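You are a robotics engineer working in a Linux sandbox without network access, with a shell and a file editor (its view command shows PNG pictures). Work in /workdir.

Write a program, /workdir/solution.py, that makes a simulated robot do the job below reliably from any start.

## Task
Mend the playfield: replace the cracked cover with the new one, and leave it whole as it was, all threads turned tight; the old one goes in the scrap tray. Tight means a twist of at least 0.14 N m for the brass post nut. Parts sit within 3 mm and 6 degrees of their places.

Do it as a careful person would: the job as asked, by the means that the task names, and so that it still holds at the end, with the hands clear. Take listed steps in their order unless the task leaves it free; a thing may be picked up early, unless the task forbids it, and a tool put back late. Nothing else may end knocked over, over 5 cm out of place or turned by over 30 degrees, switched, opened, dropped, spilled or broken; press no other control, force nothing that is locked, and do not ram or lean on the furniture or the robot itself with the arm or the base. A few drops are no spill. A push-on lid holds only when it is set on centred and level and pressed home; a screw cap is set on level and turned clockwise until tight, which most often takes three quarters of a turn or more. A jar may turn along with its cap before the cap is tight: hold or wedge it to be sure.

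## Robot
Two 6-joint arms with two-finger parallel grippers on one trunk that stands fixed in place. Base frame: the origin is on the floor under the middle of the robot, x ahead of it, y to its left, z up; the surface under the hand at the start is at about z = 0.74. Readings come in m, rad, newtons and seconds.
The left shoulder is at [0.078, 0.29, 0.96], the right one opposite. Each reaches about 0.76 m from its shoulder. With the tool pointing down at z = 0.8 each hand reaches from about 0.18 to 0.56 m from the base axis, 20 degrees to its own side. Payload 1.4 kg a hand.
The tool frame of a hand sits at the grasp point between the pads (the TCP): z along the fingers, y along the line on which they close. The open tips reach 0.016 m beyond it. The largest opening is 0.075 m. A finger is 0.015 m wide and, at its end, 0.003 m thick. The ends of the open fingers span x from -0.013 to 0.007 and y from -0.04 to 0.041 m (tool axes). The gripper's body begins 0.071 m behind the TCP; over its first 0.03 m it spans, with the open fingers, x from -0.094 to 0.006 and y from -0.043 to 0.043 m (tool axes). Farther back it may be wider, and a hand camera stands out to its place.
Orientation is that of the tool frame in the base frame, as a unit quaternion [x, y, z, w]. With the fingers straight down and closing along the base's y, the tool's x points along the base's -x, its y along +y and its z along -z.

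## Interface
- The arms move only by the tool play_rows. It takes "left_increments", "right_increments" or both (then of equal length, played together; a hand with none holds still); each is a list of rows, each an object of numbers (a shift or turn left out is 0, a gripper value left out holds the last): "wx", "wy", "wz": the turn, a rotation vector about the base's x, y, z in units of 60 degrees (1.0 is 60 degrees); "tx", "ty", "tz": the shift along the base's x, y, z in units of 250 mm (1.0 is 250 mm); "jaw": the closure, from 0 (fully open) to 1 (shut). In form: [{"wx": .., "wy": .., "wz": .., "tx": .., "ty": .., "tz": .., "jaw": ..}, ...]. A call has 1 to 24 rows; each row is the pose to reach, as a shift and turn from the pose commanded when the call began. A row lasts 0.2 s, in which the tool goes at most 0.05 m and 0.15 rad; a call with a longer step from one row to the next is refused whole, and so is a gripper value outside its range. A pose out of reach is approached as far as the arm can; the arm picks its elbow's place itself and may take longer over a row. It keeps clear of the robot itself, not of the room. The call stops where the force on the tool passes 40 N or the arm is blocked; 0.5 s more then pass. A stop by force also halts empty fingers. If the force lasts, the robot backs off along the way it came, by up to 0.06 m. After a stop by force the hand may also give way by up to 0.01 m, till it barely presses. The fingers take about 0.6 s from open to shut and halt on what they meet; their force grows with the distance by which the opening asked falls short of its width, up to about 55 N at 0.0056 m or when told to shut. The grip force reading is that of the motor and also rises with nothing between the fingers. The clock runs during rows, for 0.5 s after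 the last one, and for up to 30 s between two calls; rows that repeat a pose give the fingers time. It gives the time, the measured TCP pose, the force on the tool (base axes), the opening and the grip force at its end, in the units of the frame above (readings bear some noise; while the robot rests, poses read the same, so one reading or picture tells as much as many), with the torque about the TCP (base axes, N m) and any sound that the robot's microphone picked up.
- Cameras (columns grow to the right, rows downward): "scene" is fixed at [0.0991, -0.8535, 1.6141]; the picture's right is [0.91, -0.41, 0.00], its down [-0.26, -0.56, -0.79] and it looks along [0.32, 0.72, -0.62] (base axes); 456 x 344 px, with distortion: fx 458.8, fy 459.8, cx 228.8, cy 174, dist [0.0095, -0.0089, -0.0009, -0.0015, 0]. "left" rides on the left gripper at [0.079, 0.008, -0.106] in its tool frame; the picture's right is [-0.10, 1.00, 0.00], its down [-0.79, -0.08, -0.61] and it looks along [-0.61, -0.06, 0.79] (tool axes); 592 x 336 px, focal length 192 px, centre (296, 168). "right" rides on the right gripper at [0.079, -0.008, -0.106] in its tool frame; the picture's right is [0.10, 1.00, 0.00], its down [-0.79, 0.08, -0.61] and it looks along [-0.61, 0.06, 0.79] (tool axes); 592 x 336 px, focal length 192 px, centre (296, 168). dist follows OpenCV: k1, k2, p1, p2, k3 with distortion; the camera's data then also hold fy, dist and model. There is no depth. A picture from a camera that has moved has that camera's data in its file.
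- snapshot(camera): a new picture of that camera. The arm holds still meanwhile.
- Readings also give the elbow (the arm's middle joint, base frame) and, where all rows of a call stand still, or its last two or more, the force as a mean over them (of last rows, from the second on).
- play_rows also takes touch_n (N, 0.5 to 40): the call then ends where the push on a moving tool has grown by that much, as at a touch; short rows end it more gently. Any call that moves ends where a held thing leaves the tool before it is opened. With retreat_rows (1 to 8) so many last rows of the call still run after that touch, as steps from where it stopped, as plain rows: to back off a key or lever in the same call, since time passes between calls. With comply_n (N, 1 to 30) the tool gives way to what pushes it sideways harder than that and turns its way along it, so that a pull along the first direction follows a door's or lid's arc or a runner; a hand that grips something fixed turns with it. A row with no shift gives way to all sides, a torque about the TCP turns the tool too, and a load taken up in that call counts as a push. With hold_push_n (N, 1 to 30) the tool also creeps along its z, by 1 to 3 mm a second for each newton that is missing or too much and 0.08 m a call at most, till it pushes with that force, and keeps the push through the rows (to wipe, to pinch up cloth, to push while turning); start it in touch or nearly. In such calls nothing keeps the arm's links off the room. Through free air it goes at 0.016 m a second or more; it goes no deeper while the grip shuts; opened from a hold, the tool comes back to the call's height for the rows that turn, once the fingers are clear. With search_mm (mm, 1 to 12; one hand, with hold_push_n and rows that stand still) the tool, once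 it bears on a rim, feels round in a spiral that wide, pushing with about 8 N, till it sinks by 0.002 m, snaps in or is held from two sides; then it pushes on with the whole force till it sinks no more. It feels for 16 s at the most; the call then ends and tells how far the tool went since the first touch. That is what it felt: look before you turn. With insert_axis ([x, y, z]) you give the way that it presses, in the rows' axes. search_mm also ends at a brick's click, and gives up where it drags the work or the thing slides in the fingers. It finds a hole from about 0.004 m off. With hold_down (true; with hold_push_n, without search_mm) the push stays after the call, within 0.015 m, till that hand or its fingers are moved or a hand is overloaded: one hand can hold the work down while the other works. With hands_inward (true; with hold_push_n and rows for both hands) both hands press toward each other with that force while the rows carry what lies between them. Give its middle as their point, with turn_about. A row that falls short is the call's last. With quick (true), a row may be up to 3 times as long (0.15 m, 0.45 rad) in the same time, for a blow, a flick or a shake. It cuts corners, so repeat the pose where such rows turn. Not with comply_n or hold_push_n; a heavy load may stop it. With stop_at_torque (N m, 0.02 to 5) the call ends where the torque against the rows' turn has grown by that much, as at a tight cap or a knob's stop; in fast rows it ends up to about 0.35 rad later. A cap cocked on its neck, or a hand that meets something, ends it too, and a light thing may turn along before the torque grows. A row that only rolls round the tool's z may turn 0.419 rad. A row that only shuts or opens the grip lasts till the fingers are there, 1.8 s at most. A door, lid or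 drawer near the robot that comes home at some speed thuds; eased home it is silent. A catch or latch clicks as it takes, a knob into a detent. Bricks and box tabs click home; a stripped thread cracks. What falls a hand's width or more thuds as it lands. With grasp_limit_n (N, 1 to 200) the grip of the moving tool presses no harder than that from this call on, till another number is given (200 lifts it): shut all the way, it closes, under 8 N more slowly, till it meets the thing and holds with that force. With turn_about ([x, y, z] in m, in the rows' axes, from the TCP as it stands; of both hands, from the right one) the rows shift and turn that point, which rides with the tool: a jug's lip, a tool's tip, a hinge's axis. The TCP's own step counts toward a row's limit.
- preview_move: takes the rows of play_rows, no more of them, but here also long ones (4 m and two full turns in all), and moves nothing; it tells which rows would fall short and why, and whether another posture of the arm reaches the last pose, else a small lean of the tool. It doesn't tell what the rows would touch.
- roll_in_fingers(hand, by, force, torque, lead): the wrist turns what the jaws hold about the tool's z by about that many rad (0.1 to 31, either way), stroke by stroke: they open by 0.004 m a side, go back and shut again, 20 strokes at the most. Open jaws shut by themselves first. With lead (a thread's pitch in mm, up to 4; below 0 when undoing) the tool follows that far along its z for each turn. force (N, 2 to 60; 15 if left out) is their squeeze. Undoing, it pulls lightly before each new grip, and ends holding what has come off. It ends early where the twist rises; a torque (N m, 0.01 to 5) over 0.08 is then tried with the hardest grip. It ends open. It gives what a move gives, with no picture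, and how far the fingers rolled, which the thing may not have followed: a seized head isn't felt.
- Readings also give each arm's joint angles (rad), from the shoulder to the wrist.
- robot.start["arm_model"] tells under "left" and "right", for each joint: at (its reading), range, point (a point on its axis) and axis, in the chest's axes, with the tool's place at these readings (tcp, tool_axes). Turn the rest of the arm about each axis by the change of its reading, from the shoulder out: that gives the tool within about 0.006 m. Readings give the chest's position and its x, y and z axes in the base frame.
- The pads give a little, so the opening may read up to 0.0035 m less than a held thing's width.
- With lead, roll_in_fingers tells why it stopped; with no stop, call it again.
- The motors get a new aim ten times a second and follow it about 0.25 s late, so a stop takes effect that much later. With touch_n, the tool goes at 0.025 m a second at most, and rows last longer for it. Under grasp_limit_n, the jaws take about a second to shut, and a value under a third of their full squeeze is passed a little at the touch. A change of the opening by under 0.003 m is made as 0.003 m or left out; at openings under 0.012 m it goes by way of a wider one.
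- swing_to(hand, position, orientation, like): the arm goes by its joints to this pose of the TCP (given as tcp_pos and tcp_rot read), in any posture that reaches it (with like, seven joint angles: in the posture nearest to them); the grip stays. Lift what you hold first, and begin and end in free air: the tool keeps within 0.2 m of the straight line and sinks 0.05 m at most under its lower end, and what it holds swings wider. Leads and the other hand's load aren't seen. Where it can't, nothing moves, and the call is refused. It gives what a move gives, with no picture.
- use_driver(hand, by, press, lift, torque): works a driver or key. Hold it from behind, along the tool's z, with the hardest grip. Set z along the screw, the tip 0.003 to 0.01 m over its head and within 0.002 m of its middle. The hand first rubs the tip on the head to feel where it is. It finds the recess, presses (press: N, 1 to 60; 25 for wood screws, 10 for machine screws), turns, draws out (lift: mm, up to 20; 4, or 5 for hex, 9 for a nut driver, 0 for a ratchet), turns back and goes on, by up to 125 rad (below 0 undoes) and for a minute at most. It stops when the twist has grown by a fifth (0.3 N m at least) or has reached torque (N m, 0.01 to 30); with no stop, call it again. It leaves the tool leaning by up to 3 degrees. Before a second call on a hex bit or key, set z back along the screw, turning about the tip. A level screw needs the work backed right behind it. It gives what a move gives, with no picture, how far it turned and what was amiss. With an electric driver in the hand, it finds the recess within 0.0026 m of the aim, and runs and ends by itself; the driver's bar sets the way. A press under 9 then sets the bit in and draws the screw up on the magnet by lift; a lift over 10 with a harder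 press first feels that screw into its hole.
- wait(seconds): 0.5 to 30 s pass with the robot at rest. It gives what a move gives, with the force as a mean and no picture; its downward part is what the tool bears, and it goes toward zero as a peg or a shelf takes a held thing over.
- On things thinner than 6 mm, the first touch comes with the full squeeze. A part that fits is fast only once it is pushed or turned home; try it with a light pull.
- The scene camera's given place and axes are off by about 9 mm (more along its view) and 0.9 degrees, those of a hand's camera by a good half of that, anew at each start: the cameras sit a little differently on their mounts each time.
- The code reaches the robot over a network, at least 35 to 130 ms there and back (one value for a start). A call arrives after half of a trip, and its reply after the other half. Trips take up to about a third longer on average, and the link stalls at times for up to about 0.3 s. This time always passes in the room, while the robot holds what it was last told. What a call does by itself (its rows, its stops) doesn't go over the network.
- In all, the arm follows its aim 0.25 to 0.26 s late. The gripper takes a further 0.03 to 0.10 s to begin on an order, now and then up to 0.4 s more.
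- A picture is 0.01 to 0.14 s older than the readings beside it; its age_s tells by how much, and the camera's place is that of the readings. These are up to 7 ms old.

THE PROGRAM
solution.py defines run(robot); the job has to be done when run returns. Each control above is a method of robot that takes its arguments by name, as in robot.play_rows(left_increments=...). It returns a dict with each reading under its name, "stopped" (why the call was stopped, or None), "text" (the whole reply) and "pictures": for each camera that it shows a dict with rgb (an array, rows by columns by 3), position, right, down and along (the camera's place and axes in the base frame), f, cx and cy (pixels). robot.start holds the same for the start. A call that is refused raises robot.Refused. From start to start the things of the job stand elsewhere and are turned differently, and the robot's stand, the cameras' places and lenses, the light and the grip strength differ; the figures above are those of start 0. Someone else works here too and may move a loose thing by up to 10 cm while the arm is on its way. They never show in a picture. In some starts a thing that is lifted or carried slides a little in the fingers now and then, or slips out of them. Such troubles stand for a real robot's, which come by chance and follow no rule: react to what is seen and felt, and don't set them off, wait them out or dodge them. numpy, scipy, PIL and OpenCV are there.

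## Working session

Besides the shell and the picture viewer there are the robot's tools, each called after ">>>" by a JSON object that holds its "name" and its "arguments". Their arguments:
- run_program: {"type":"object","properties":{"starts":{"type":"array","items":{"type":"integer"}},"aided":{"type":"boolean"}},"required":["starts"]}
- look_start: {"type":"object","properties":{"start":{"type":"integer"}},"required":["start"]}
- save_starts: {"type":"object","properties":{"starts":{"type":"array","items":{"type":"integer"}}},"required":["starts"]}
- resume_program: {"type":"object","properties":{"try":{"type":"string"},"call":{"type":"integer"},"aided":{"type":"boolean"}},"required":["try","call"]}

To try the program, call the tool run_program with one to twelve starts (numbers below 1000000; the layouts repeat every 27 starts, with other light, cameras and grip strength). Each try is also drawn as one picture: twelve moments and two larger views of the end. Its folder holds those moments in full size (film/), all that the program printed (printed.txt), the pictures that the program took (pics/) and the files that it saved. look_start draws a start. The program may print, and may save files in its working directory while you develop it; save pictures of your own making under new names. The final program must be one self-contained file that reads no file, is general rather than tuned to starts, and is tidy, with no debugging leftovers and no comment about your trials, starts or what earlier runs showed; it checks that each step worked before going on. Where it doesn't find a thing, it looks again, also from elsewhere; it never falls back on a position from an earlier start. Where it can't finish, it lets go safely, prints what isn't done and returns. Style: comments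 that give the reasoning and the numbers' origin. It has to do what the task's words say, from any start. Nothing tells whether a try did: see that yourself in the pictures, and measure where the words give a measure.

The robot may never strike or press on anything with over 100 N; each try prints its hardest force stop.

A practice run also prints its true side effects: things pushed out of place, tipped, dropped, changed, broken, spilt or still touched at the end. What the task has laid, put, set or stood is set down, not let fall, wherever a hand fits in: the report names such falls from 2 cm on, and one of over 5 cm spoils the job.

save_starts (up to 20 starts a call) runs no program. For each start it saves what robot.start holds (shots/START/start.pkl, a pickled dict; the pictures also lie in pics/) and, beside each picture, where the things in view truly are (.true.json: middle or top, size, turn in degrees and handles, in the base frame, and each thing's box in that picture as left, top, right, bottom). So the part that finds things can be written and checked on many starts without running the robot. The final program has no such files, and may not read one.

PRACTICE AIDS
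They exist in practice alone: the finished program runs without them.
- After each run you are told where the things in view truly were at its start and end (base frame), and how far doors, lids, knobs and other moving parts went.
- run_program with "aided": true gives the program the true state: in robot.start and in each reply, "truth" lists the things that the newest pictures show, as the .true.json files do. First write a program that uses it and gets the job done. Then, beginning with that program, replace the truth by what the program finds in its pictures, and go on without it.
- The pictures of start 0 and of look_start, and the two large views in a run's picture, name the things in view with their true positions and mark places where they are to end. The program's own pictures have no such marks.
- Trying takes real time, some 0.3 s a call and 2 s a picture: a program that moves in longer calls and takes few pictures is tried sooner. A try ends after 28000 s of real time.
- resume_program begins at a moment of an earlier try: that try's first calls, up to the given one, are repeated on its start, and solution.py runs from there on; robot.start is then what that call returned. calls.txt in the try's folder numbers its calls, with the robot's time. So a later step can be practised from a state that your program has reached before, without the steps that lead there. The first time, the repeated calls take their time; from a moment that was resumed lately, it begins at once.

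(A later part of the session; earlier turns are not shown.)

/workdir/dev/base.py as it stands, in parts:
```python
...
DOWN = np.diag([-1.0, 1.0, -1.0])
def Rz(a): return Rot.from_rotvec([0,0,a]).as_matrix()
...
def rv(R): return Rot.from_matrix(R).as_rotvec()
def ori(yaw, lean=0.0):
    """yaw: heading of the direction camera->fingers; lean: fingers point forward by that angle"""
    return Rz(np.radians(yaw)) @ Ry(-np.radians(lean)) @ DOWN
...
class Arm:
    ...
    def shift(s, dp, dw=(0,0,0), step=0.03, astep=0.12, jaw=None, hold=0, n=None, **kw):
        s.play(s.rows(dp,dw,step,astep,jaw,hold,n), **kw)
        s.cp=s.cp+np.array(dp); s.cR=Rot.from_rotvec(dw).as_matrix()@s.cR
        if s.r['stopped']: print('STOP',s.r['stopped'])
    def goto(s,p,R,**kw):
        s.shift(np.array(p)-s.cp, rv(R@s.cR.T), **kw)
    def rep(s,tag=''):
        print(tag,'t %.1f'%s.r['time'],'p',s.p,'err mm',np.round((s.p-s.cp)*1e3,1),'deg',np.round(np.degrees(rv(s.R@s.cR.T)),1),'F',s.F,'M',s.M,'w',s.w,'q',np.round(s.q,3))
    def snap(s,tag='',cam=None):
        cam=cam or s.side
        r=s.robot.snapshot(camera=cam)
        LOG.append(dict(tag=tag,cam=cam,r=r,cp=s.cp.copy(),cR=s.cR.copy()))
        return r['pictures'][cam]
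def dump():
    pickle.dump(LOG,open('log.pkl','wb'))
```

View /workdir/runs/004_start0/film.png

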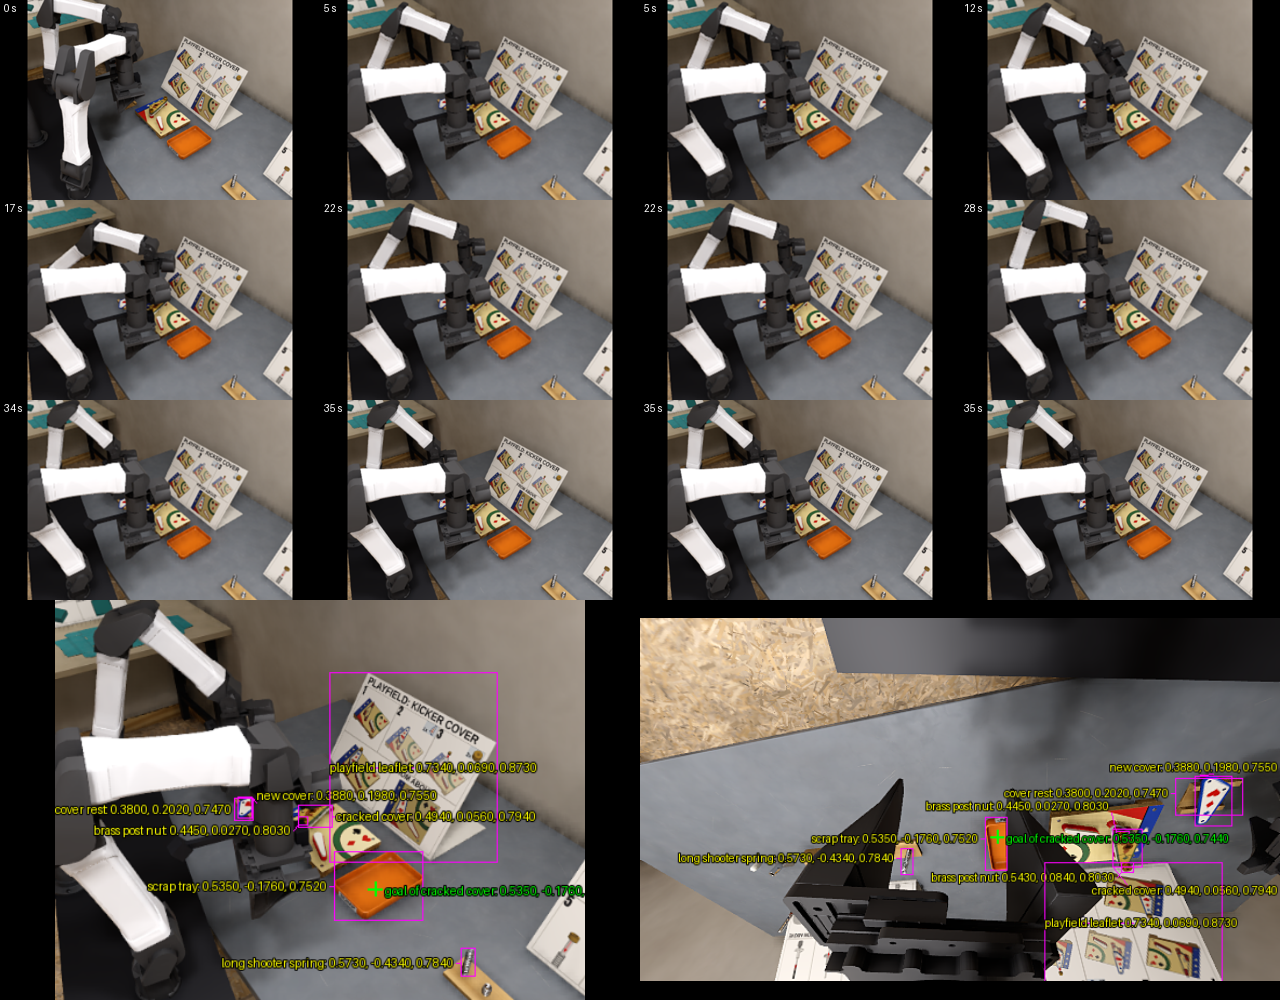

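```bash
cd /workdir; cat > dev/mont.py <<'EOF'
import sys,cv2,numpy as np
def mont(ims,out,cols=2,scale=1.5,labels=None):
    L=[]
    for i,im in enumerate(ims):
        im=cv2.resize(im,None,fx=scale,fy=scale,interpolation=cv2.INTER_CUBIC)
        if labels is not None: cv2.putText(im,str(labels[i]),(5,18),0,0.6,(0,255,255),2)
        L.append(im)
    h=max(i.shape[0] for i in L); w=max(i.shape[1] for i in L)
    L=[cv2.copyMakeBorder(i,0,h-i.shape[0],0,w-i.shape[1],0) for i in L]
    while len(L)%cols: L.append(np.zeros_like(L[0]))
    cv2.imwrite(out,np.vstack([np.hstack(L[i:i+cols]) for i in range(0,len(L),cols)]))
if __name__=='__main__':
    out=sys.argv[1]; cols=int(sys.argv[2]); sc=float(sys.argv[3]); crop=sys.argv[4]
    fs=sys.argv[5:]
    ims=[cv2.imread(f) for f in fs]
    if crop!='-':
        x0,y0,x1,y1=map(int,crop.split(',')); ims=[i[y0:y1,x0:x1] for i in ims]
    mont(ims,out,cols,sc,[f.split('/')[-1][:-4] for f in fs])
EOF
P=runs/004_start0/pics; python3 dev/mont.py v/a.png 3 1.9 130,20,470,290 $P/010_left.png $P/012_left.png $P/015_left.png $P/020_left.png $P/032_left.png $P/035_left.png
```

```text
(no output)
```

View /workdir/v/a.png

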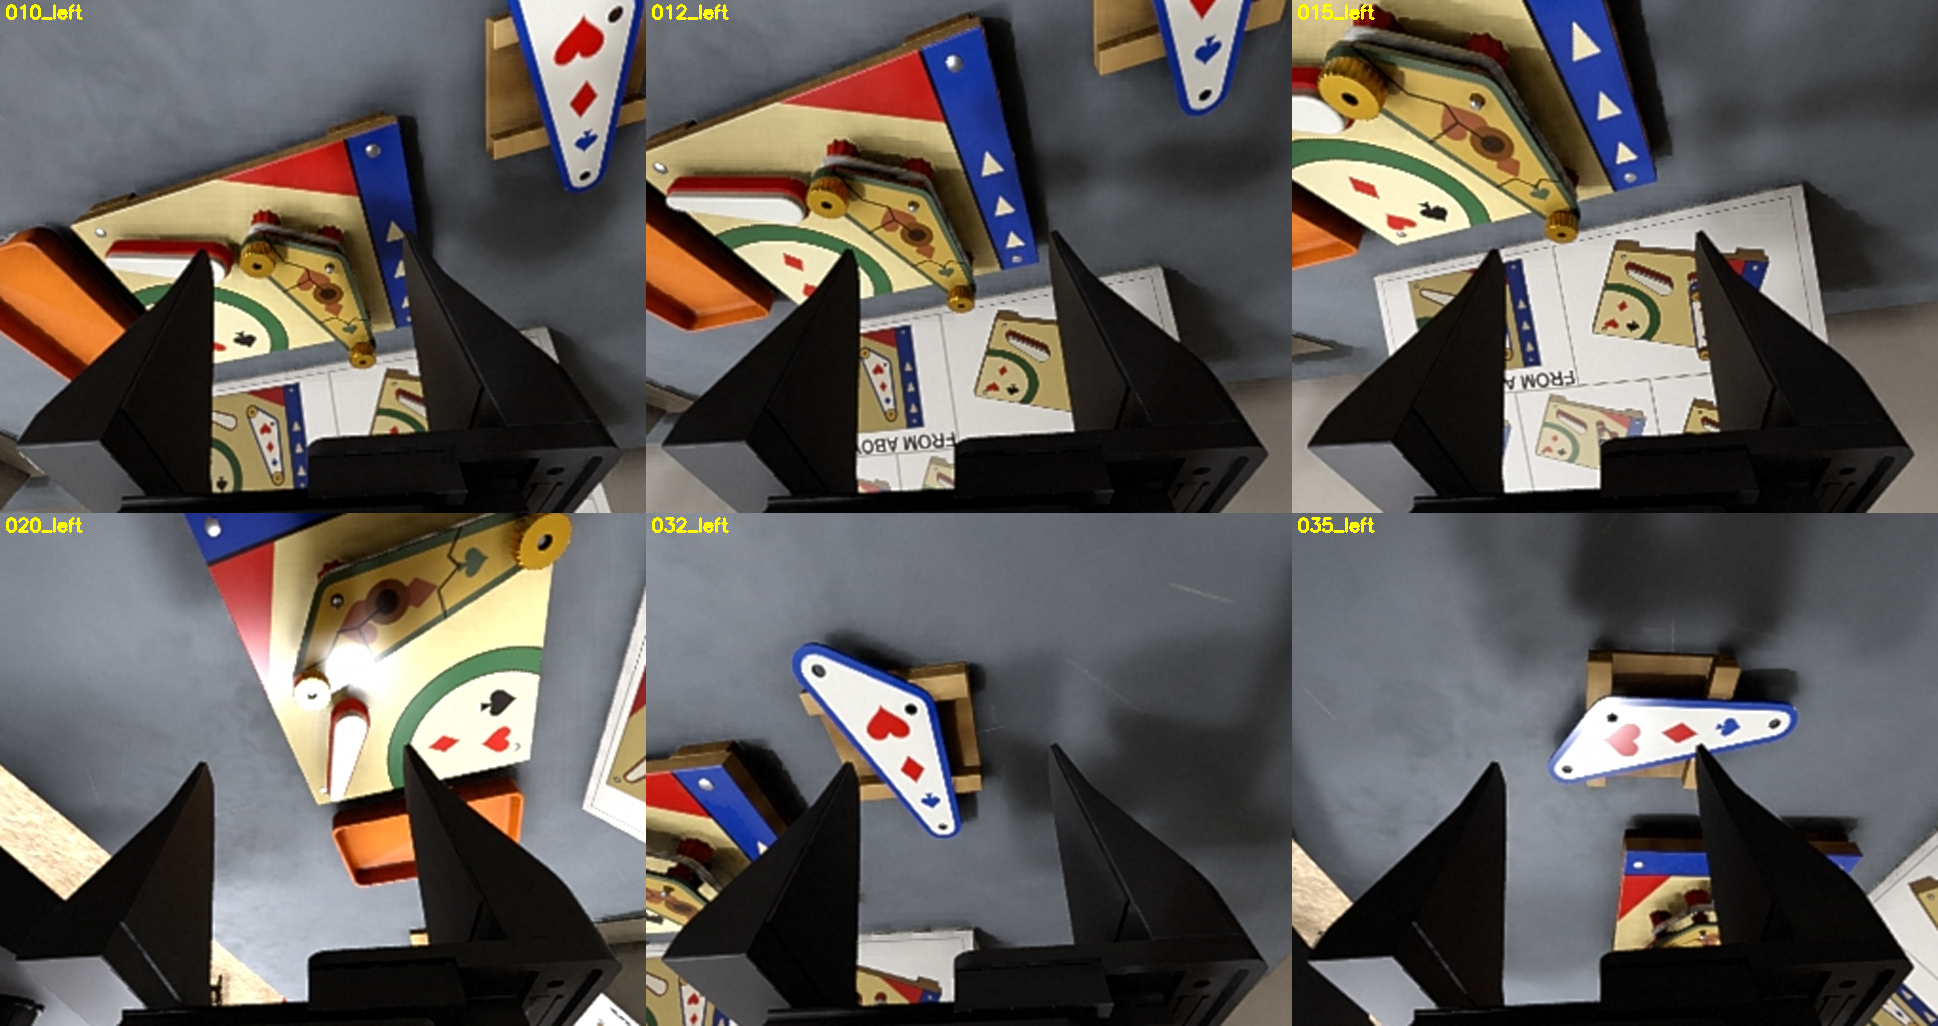

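```bash
cd /workdir; cat >> dev/base.py <<'EOF'
class Kin:
    def __init__(s,start,side):
        m=start['arm_model'][side]; keep=[0,1,3,4,5,6]
        s.at=np.array(m['at'])[keep]; s.lim=np.array(m['range'])[keep]
        s.pt=np.array(m['point'])[keep]+np.array(start['chest position'])
        s.ax=np.array(m['axis'])[keep]; s.ax/=np.linalg.norm(s.ax,axis=1)[:,None]
        s.p0=np.array(m['tcp'])+np.array(start['chest position'])
        s.R0=Rot.from_matrix(np.array(m['tool_axes']).T).as_matrix()
    def fk(s,q):
        R=np.eye(3); t=np.zeros(3); ax=[]; pt=[]
        for a,c,d in zip(s.ax,s.pt,q-s.at):
            ax.append(R@a); pt.append(R@c+t)
            Q=cv2.Rodrigues(a*d)[0]; t=t+R@(c-Q@c); R=R@Q
        p=R@s.p0+t; ax=np.array(ax)
        J=np.vstack([np.cross(ax,p-np.array(pt)).T,ax.T])
        return p,R@s.R0,J
    def ik(s,p,R,q=None):
        q=(s.at if q is None else q).copy()
        for i in range(40):
            p1,R1,J=s.fk(q); e=np.r_[p-p1,rv(R@R1.T)*0.2]
            if np.linalg.norm(e)<1e-5: return q
            J=J*np.array([1,1,1,.2,.2,.2])[:,None]
            d=np.linalg.solve(J.T@J+1e-5*np.eye(6),J.T@e)
            q+=d*min(1,0.4/np.abs(d).max())
        return None
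    def margin(s,p,R):
        q=s.ik(np.array(p,float),R)
        if q is None: return -1
        return min((q-s.lim[:,0]).min(),(s.lim[:,1]-q).min(),q[2]-0.24)
EOF
cat > /tmp/t.py <<'EOF'
import sys; sys.path.insert(0,'dev')
from base import *
st=pickle.load(open('shots/0/start.pkl','rb'))
K={s:Kin(st,s) for s in ('left','right')}
log=pickle.load(open('runs/004_start0/log.pkl','rb'))
for e in log[:14:3]:
    r=e['r']; q=np.array(r['left_joint angles'])[[0,1,3,4,5,6]]
    p,R,J=K['left'].fk(q); print((p-r['left_tcp_pos'])*1e3, np.degrees(rv(R@Rot.from_quat(r['left_tcp_rot']).as_matrix().T)))
for name,P in [('far0',(0.543,0.084)),('far1',(0.508,0.119)),('far6',(0.508,0.049)),('far10',(0.579,0.19)),('far13',(0.543,0.013)),('near13',(0.445,-0.044)),('near0',(.445,.027)),('near10',(.48,.133)),('tray3',(0.535,-0.034)),('tray13',(0.535,-0.247)),('tray10',(0.571,-0.07))]:
  for side in K:
    if side=='right' and name[:4] not in('tray',) and '13' not in name: continue
    for lean in (0,5,10,15,20,30):
        s=''
        for yaw in range(-150,151,10):
            m=K[side].margin([*P,0.815],ori(yaw,lean)); s+='#' if m>0.08 else '+' if m>0 else '.'
        print('%7s %5s %2d'%(name,side,lean),s)
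EOF
python3 /tmp/t.py
```

```text
Traceback (most recent call last):
  File "/tmp/t.py", line 7, in <module>
    r=e['r']; q=np.array(r['left_joint angles'])[[0,1,3,4,5,6]]
                         ~^^^^^^^^^^^^^^^^^^^^^
KeyError: 'left_joint angles'
```

```bash
cd /workdir; python3 -c "
import pickle
log=pickle.load(open('runs/004_start0/log.pkl','rb'))
r=log[0]['r']
print({k:v for k,v in r.items() if k!='pictures'}); print({k:v for k,v in r['pictures']['left'].items() if k!='rgb'})
"
```

```text
{'stopped': None, 'text': 'taken', 'taken': '', 'truth': [{'name': 'new cover', 'centre': [0.388, 0.198, 0.755], 'size': [0.059, 0.131, 0.003], 'yaw': -79.0, 'tilt': 0, 'foot_top_z': [0.754, 0.757]}, {'name': 'brass post nut', 'centre': [0.543, 0.084, 0.803], 'size': [0.02, 0.02, 0.014], 'yaw': -78.0, 'tilt': 0, 'foot_top_z': [0.796, 0.81]}, {'name': 'brass post nut', 'centre': [0.445, 0.027, 0.803], 'size': [0.02, 0.02, 0.014], 'yaw': -78.0, 'tilt': 0, 'foot_top_z': [0.796, 0.81]}, {'name': 'cracked cover', 'centre': [0.494, 0.056, 0.794], 'size': [0.059, 0.131, 0.003], 'yaw': -78.0, 'tilt': 0, 'foot_top_z': [0.793, 0.796]}, {'name': 'scrap', 'top': [0.535, -0.176, 0.744], 'size': [0.104, 0.164], 'yaw': -78.0}, {'name': 'cover rest', 'centre': [0.38, 0.202, 0.747], 'size': [0.08, 0.072, 0.014], 'yaw': -79.0, 'tilt': 0, 'foot_top_z': [0.74, 0.754]}, {'name': 'scrap tray', 'centre': [0.535, -0.176, 0.752], 'size': [0.11, 0.17, 0.025], 'yaw': -78.0, 'tilt': 0, 'foot_top_z': [0.74, 0.765]}, {'name': 'playfield leaflet', 'centre': [0.734, 0.069, 0.873], 'size': [0.42, 0.193, 0.265], 'yaw': -78.0, 'tilt': 0, 'foot_top_z': [0.74, 1.005]}, {'name': 'long shooter spring', 'centre': [0.573, -0.434, 0.784], 'size': [0.014, 0.014, 0.067], 'yaw': -78.0, 'tilt': 0, 'foot_top_z': [0.75, 0.817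]}]}
{'position': array([0.312 , 0.0998, 1.0612]), 'right': array([ 0.0914,  0.9957, -0.0185]), 'down': array([ 0.8709, -0.071 ,  0.4862]), 'along': array([ 0.4828, -0.0606, -0.8736]), 'f': 192.2, 'cx': 296.0, 'cy': 168.0, 'age_s': 0.09}
```

```bash
cd /workdir; sed -i "s/LOG.append(dict(tag=tag,cam=cam,r=r,/LOG.append(dict(tag=tag,cam=cam,r=r,m={k:v for k,v in s.r.items() if k!='pictures'},/" dev/base.py
sed -i '/^for e in log/,+2d' /tmp/t.py; time python3 /tmp/t.py
```

```text
   far0  left  0 .##+...................##......
   far0  left  5 .##....................##......
   far0  left 10 ...............................
   far0  left 15 .....################..........
   far0  left 20 .....#################.........
   far0  left 30 .....#################.........
   far1  left  0 .###########++###########+.....
   far1  left  5 .+#######################......
   far1  left 10 .+#######################......
   far1  left 15 ..#######################......
   far1  left 20 ..######################+......
   far1  left 30 ..+#####################.......
   far6  left  0 +####...............####+......
   far6  left  5 +######...........######+......
   far6  left 10 .#######################.......
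   far6  left 15 .+#####################+.......
   far6  left 20 ..+###################+........
   far6  left 30 ...###################.........
  far10  left  0 ..+##...................##+....
  far10  left  5 ..+#....................+#.....
  far10  left 10 ...............................
  far10  left 15 .......###############.........
  far10  left 20 ......#################........
  far10  left 30 ......#################........
  far13  left  0 ...............................
  far13  left  5 ...............................
  far13  left 10 ...............................
  far13  left 15 ...............................
  far13  left 20 .........######+...............
  far13  left 30 ......#############............
  far13 right  0 ...............................
  far13 right  5 ...............................
  far13 right 10 ...............................
  far13 right 15 ...............................
  far13 right 20 ...............................
  far13 right 30 .............###########.......
 near13  left  0 ###+...............####+.......
 near13  left  5 #####.............#####........
 near13  left 10 #######################........
 near13  left 15 +#####################+........
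 near13  left 20 .+###################..........
 near13  left 30 ..##################+..........
 near13 right  0 .......########################
 near13 right  5 .......########################
 near13 right 10 .......#######################+
 near13 right 15 .......+######################+
 near13 right 20 .......+######################.
 near13 right 30 ........#####################+.
  near0  left  0 ########################.......
  near0  left  5 ########################.......
  near0  left 10 #######################+.......
  near0  left 15 +######################+.......
  near0  left 20 +######################........
  near0  left 30 .######################........
 near10  left  0 .########################+.....
 near10  left  5 .+#######################......
 near10  left 10 .+#######################......
 near10  left 15 ..#######################......
 near10  left 20 ..######################+......
 near10  left 30 ..+#####################.......
  tray3  left  0 ...............................
  tray3  left  5 ...............................
  tray3  left 10 ...............................
  tray3  left 15 ...............................
  tray3  left 20 ...............................
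  tray3  left 30 .......##########..............
  tray3 right  0 ......+.......................+
  tray3 right  5 ...............................
  tray3 right 10 ...............................
  tray3 right 15 ................#####..........
  tray3 right 20 ............#############......
  tray3 right 30 ...........###############.....
 tray13  left  0 ...............................
 tray13  left  5 ...............................
 tray13  left 10 ...............................
 tray13  left 15 ...............................
 tray13  left 20 ...............................
 tray13  left 30 ...............................
 tray13 right  0 ....########################...
 tray13 right  5 ....########################...
 tray13 right 10 ....+#######################...
 tray13 right 15 ....+######################+...
 tray13 right 20 .....######################+...
 tray13 right 30 .....+#####################....
 tray10  left  0 ...............................
 tray10  left  5 ...............................
 tray10  left 10 ...............................
 tray10  left 15 ...............................
 tray10  left 20 ...............................
 tray10  left 30 ...............................
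 tray10 right  0 ...............................
 tray10 right  5 ...............................
 tray10 right 10 ...............................
 tray10 right 15 ...............................
 tray10 right 20 ..............#######..........
 tray10 right 30 ...........#############.......
real	0m14.032s
user	0m14.055s
sys	0m0.056s
```

```bash
cd /workdir; cat > dev/e2.py <<'EOF'
def run(robot):
    L=Arm(robot,'left'); Rr=Arm(robot,'right'); K=Kin(robot.start,'left')
    Rr.goto([0.22,-0.3,1.0],DOWN)
    L.goto([0.38,0.1,0.9],ori(0,0))
    for k,(p,yaw,lean) in enumerate([
        ([0.44,0.06,0.85],0,0),([0.46,0.06,0.84],-20,0),([0.50,0.10,0.85],0,15),([0.54,0.10,0.85],0,25),([0.52,0.02,0.85],-20,25),
        ([0.50,-0.05,0.84],-30,30),([0.53,-0.04,0.83],-40,38),([0.46,-0.04,0.84],-40,20),([0.45,0.0,0.85],-90,0),([0.48,0.03,0.85],-110,0),([0.49,0.10,0.85],-100,0),
        ([0.49,0.10,0.85],-45,5),([0.49,0.12,0.85],45,0),([0.50,0.15,0.84],80,0),([0.46,0.11,0.84],80,-5),([0.43,0.03,0.85],40,0),
        ([0.42,0.2,0.84],10,-5),([0.42,0.2,0.80],10,-10),([0.43,0.21,0.78],10,-10),([0.45,0.22,0.78],10,-10),([0.42,0.26,0.78],60,-10),([0.40,0.25,0.78],90,-10),([0.37,0.19,0.79],-60,-5)]):
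        m=K.margin(p,ori(yaw,lean))
        if m<0.03: print('skip',k,m); continue
        L.goto(p,ori(yaw,lean),hold=2); L.rep(k); L.snap(k)
        if 'out of reach' in L.r['text']: print('OOR'); L.cp=L.p; L.cR=L.R
    for j in (0.5,0.68,0.73,1.0):
        L.shift([0,0,0],jaw=j,hold=3); L.rep(j); L.snap('jaw%g'%j)
    dump()
EOF
cat dev/base.py dev/e2.py > solution.py
```

```text
(no output)
```

>>> {"name": "run_program", "arguments": {"starts": [0]}}

```text
start 0: the program ran to its end; ended at 60 s after 54 calls; force stops 0; side effects: none; picture: runs/005_start0/film.png
truly, at the start (base frame, m): new cover middle [0.388, 0.198, 0.755], turned -79.0 degrees; brass post nut middle [0.543, 0.084, 0.803], turned -78.0 degrees; brass post nut middle [0.445, 0.027, 0.803], turned -78.0 degrees; cracked cover middle [0.494, 0.056, 0.794], turned -78.0 degrees; scrap top [0.535, -0.176, 0.744], turned -78.0 degrees; cover rest middle [0.38, 0.202, 0.747], turned -79.0 degrees; scrap tray middle [0.535, -0.176, 0.752], turned -78.0 degrees
truly, at the end (base frame, m): new cover middle [0.388, 0.198, 0.755], turned -79.0 degrees; brass post nut middle [0.543, 0.084, 0.803], turned -78.0 degrees; brass post nut middle [0.445, 0.027, 0.803], turned -78.0 degrees; cracked cover middle [0.494, 0.056, 0.794], turned -78.0 degrees; scrap top [0.535, -0.176, 0.744], turned -78.0 degrees; cover rest middle [0.38, 0.202, 0.747], turned -79.0 degrees; playfield leaflet middle [0.734, 0.069, 0.873], turned -78.0 degrees; scrap tray middle [0.535, -0.176, 0.752], turned -78.0 degrees; long shooter spring middle [0.573, -0.434, 0.784], turned -78.0 degrees
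0.    0.956 1.243 1.573 1.096]
13 t 31.6 p [0.4998 0.15   0.8381] err mm [-0.2  0.  -1.9] deg [ 0.2  0.3 -0.4] F [ 6.5 -1.7 -1.1] M [0.04 0.04 0.01] w 0.075 q [0.236 0.838 0.    1.206 1.103 1.573 1.623]
14 t 33.2 p [0.4604 0.1105 0.8392] err mm [ 0.4  0.5 -0.8] deg [ 0.5  0.3 -0.1] F [ 5.5 -1.8 -0.1] M [ 0.09  0.03 -0.06] w 0.075 q [0.314 0.721 0.    1.426 0.991 1.491 1.709]
15 t 35.5 p [0.4319 0.0296 0.8514] err mm [ 1.9 -0.4  1.4] deg [-0.3 -0.1  0.5] F [-6.1  3.5 -0.3] M [-0.02 -0.06  0.04] w 0.075 q [0.538 0.869 0.    1.096 1.173 1.567 1.243]
16 t 37.8 p [0.4188 0.1988 0.8395] err mm [-1.2 -1.2 -0.5] deg [0.3 0.2 0.2] F [ 5.8 -0.8  0.5] M [0.01 0.01 0.05] w 0.075 q [0.218 0.724 0.    1.419 1.084 1.543 0.393]
17 t 39.4 p [0.4197 0.1998 0.8021] err mm [-0.3 -0.2  2.1] deg [ 0.2 -0.3  0.1] F [-0.1 -1.3  1.8] M [0.05 0.02 0.04] w 0.075 q [0.202 0.859 0.    1.365 1.077 1.511 0.374]
18 t 40.7 p [0.4285 0.2083 0.7816] err mm [-1.5 -1.7  1.6] deg [0.2 0.  0.2] F [-6.1  0.2  0.9] M [-0.03  0.04  0.03] w 0.075 q [0.178 0.927 0.    1.326 1.054 1.513 0.354]
19 t 42.0 p [0.4509 0.217  0.7812] err mm [ 0.9 -3.   1.2] deg [ 0.  -0.4  0.3] F [-7.   1.4  2.3] M [-0.01 -0.06  0.03] w 0.075 q [0.152 1.004 0.    1.176 1.121 1.515 0.326]
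20 t 44.8 p [0.4187 0.2612 0.779 ] err mm [-1.3  1.2 -1. ] deg [ 0.2  0.2 -0.2] F [ 5.4 -0.7 -2.1] M [ 0.06 -0.01 -0.06] w 0.075 q [-0.058  0.738  0.     1.689  0.812  1.429  0.979]
21 t 46.9 p [0.3994 0.2513 0.7794] err mm [-0.6  1.3 -0.6] deg [ 0.2  0.4 -0.4] F [ 3.5 -0.3 -2.4] M [0.05 0.04 0.  ] w 0.075 q [-0.068  0.56   0.     2.011  0.588  1.4    1.496]
22 t 52.7 p [0.3692 0.1897 0.7889] err mm [-0.8 -0.3 -1.1] deg [-0.1  0.5  0.5] F [ 3.4 -1.7 -2.9] M [0.03 0.05 0.03] w 0.075 q [ 0.442  0.639  0.     1.798  0.784  1.616 -0.597]
0.5 t 54.4 p [0.3686 0.1898 0.7893] err mm [-1.4 -0.2 -0.7] deg [0.2 0.3 0.1] F [ 2.8 -2.7 -1.2] M [-0.02  0.05  0.02] w 0.038 q [ 0.445  0.635  0.     1.803  0.78   1.621 -0.597]
0.68 t 56.1 p [0.3683 0.1903 0.7895] err mm [-1.7  0.3 -0.5] deg [0.2 0.  0.3] F [ 4.  -1.7 -0.9] M [-0.02  0.04  0.04] w 0.024 q [ 0.443  0.632  0.     1.808  0.778  1.621 -0.597]
0.73 t 57.6 p [0.3702 0.1898 0.7904] err mm [ 0.2 -0.2  0.4] deg [0.1 0.1 0.3] F [-3.4  1.2 -0.1] M [-0.02 -0.02  0.01] w 0.02 q [ 0.442  0.635  0.     1.798  0.784  1.621 -0.597]
1.0 t 59.4 p [0.3702 0.1898 0.7905] err mm [ 0.2 -0.2  0.5] deg [0.1 0.1 0.3] F [ 0.1 -0.1  0.3] M [ 0.   -0.02 -0.02] w 0.0 q [ 0.442  0.635  0.     1.798  0.784  1.621 -0.597]
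```

```bash
cd /workdir; P=runs/005_start0/pics; python3 dev/mont.py v/a.png 4 0.82 - $(ls $P/*_left.png | sed -n 2,25p); grep -c . runs/005_start0/printed.txt; grep -E "skip|OOR" runs/005_start0/printed.txt
```

```text
27
skip 8 -1
```

View /workdir/v/a.png

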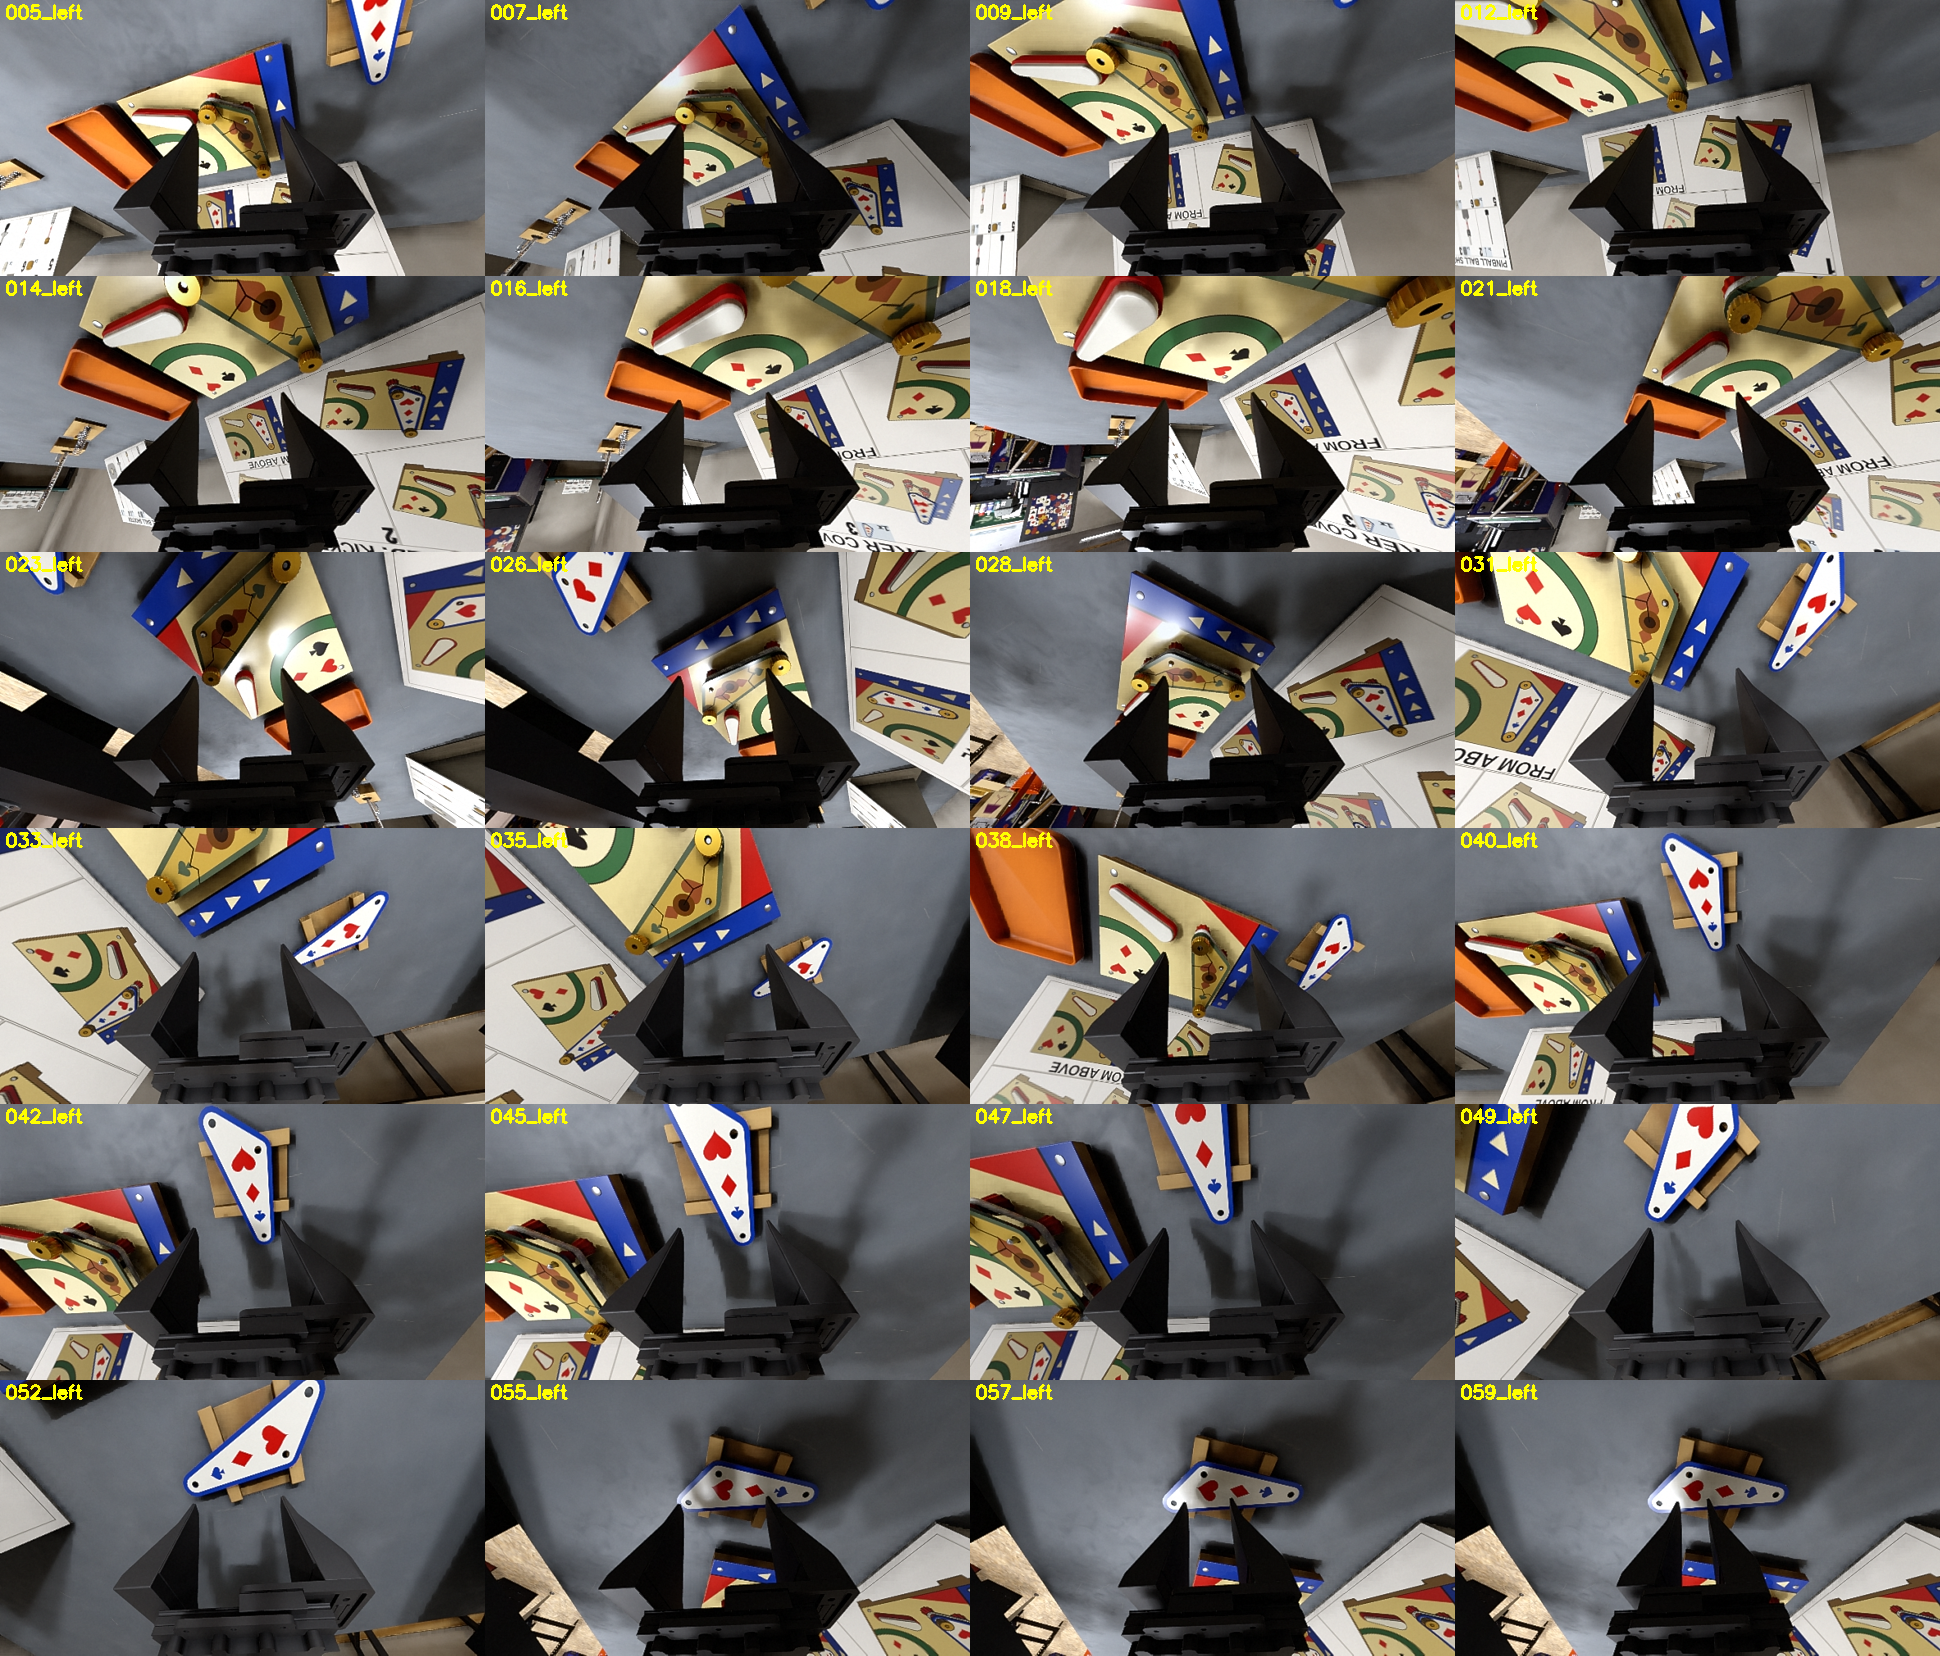

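```bash
cd /workdir; cat > dev/vis0.py <<'EOF'
import sys; sys.path.insert(0,'/workdir/dev')
from base import *
from mont import mont
def cam(pic):
    R=np.array([pic['right'],pic['down'],pic['along']]).T
    return Rot.from_matrix(R).as_matrix(), np.array(pic['position'])
def proj(P,R,t,pic):
    c=(np.asarray(P)-t)@R
    return np.stack([pic['f']*c[...,0]/c[...,2]+pic['cx']-0.5,pic['f']*c[...,1]/c[...,2]+pic['cy']-0.5],-1)
def ortho(pic,R,t,z,box,res):
    x=np.arange(box[0],box[1],res); y=np.arange(box[3],box[2],-res)
    X,Y=np.meshgrid(x,y); P=np.stack([X,Y,np.full_like(X,z)],-1)
    uv=proj(P,R,t,pic).astype(np.float32)
    uv[((P-t)@R)[...,2]<0.01]=-10
    return cv2.remap(pic['rgb'][...,::-1],uv[...,0],uv[...,1],cv2.INTER_CUBIC)
def grid(im,box,res,step=0.01):
    im=im.copy()
    for x in np.arange(np.ceil(box[0]/step),box[1]/step)*step:
        u=int(round((x-box[0])/res)); 
        im[::4,u:u+1]=(255,255,255) if round(x*100)%5 else (255,0,255)
        if round(x*100)%2==0: cv2.putText(im,'%d'%round(x*1e3),(u-8,10),0,0.35,(0,255,255),1)
    for y in np.arange(np.ceil(box[2]/step),box[3]/step)*step:
        v=int(round((box[3]-y)/res)); 
        im[v:v+1,::4]=(255,255,255) if round(y*100)%5 else (255,0,255)
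        if round(y*100)%2==0: cv2.putText(im,'%d'%round(y*1e3),(0,v+3),0,0.35,(0,255,255),1)
    return im
EOF
cat > /tmp/t.py <<'EOF'
import sys; sys.path.insert(0,'/workdir/dev')
from vis0 import *
log=pickle.load(open('runs/005_start0/log.pkl','rb'))
Rf=Rz(np.radians(-78)); tf=np.array([0.494,0.056,0])
ims=[]
box=(-0.09,0.19,-0.13,0.1)
for i in (0,2,8,9,11,14):
    pic=log[i]['r']['pictures']['left']; R,t=cam(pic)
    ims.append(grid(ortho(pic,Rf.T@R,Rf.T@(t-tf),0.762,box,0.00044),box,0.00044))
mont(ims,'v/a.png',3,1)
EOF
python3 /tmp/t.py
```

```text
(no output)
```

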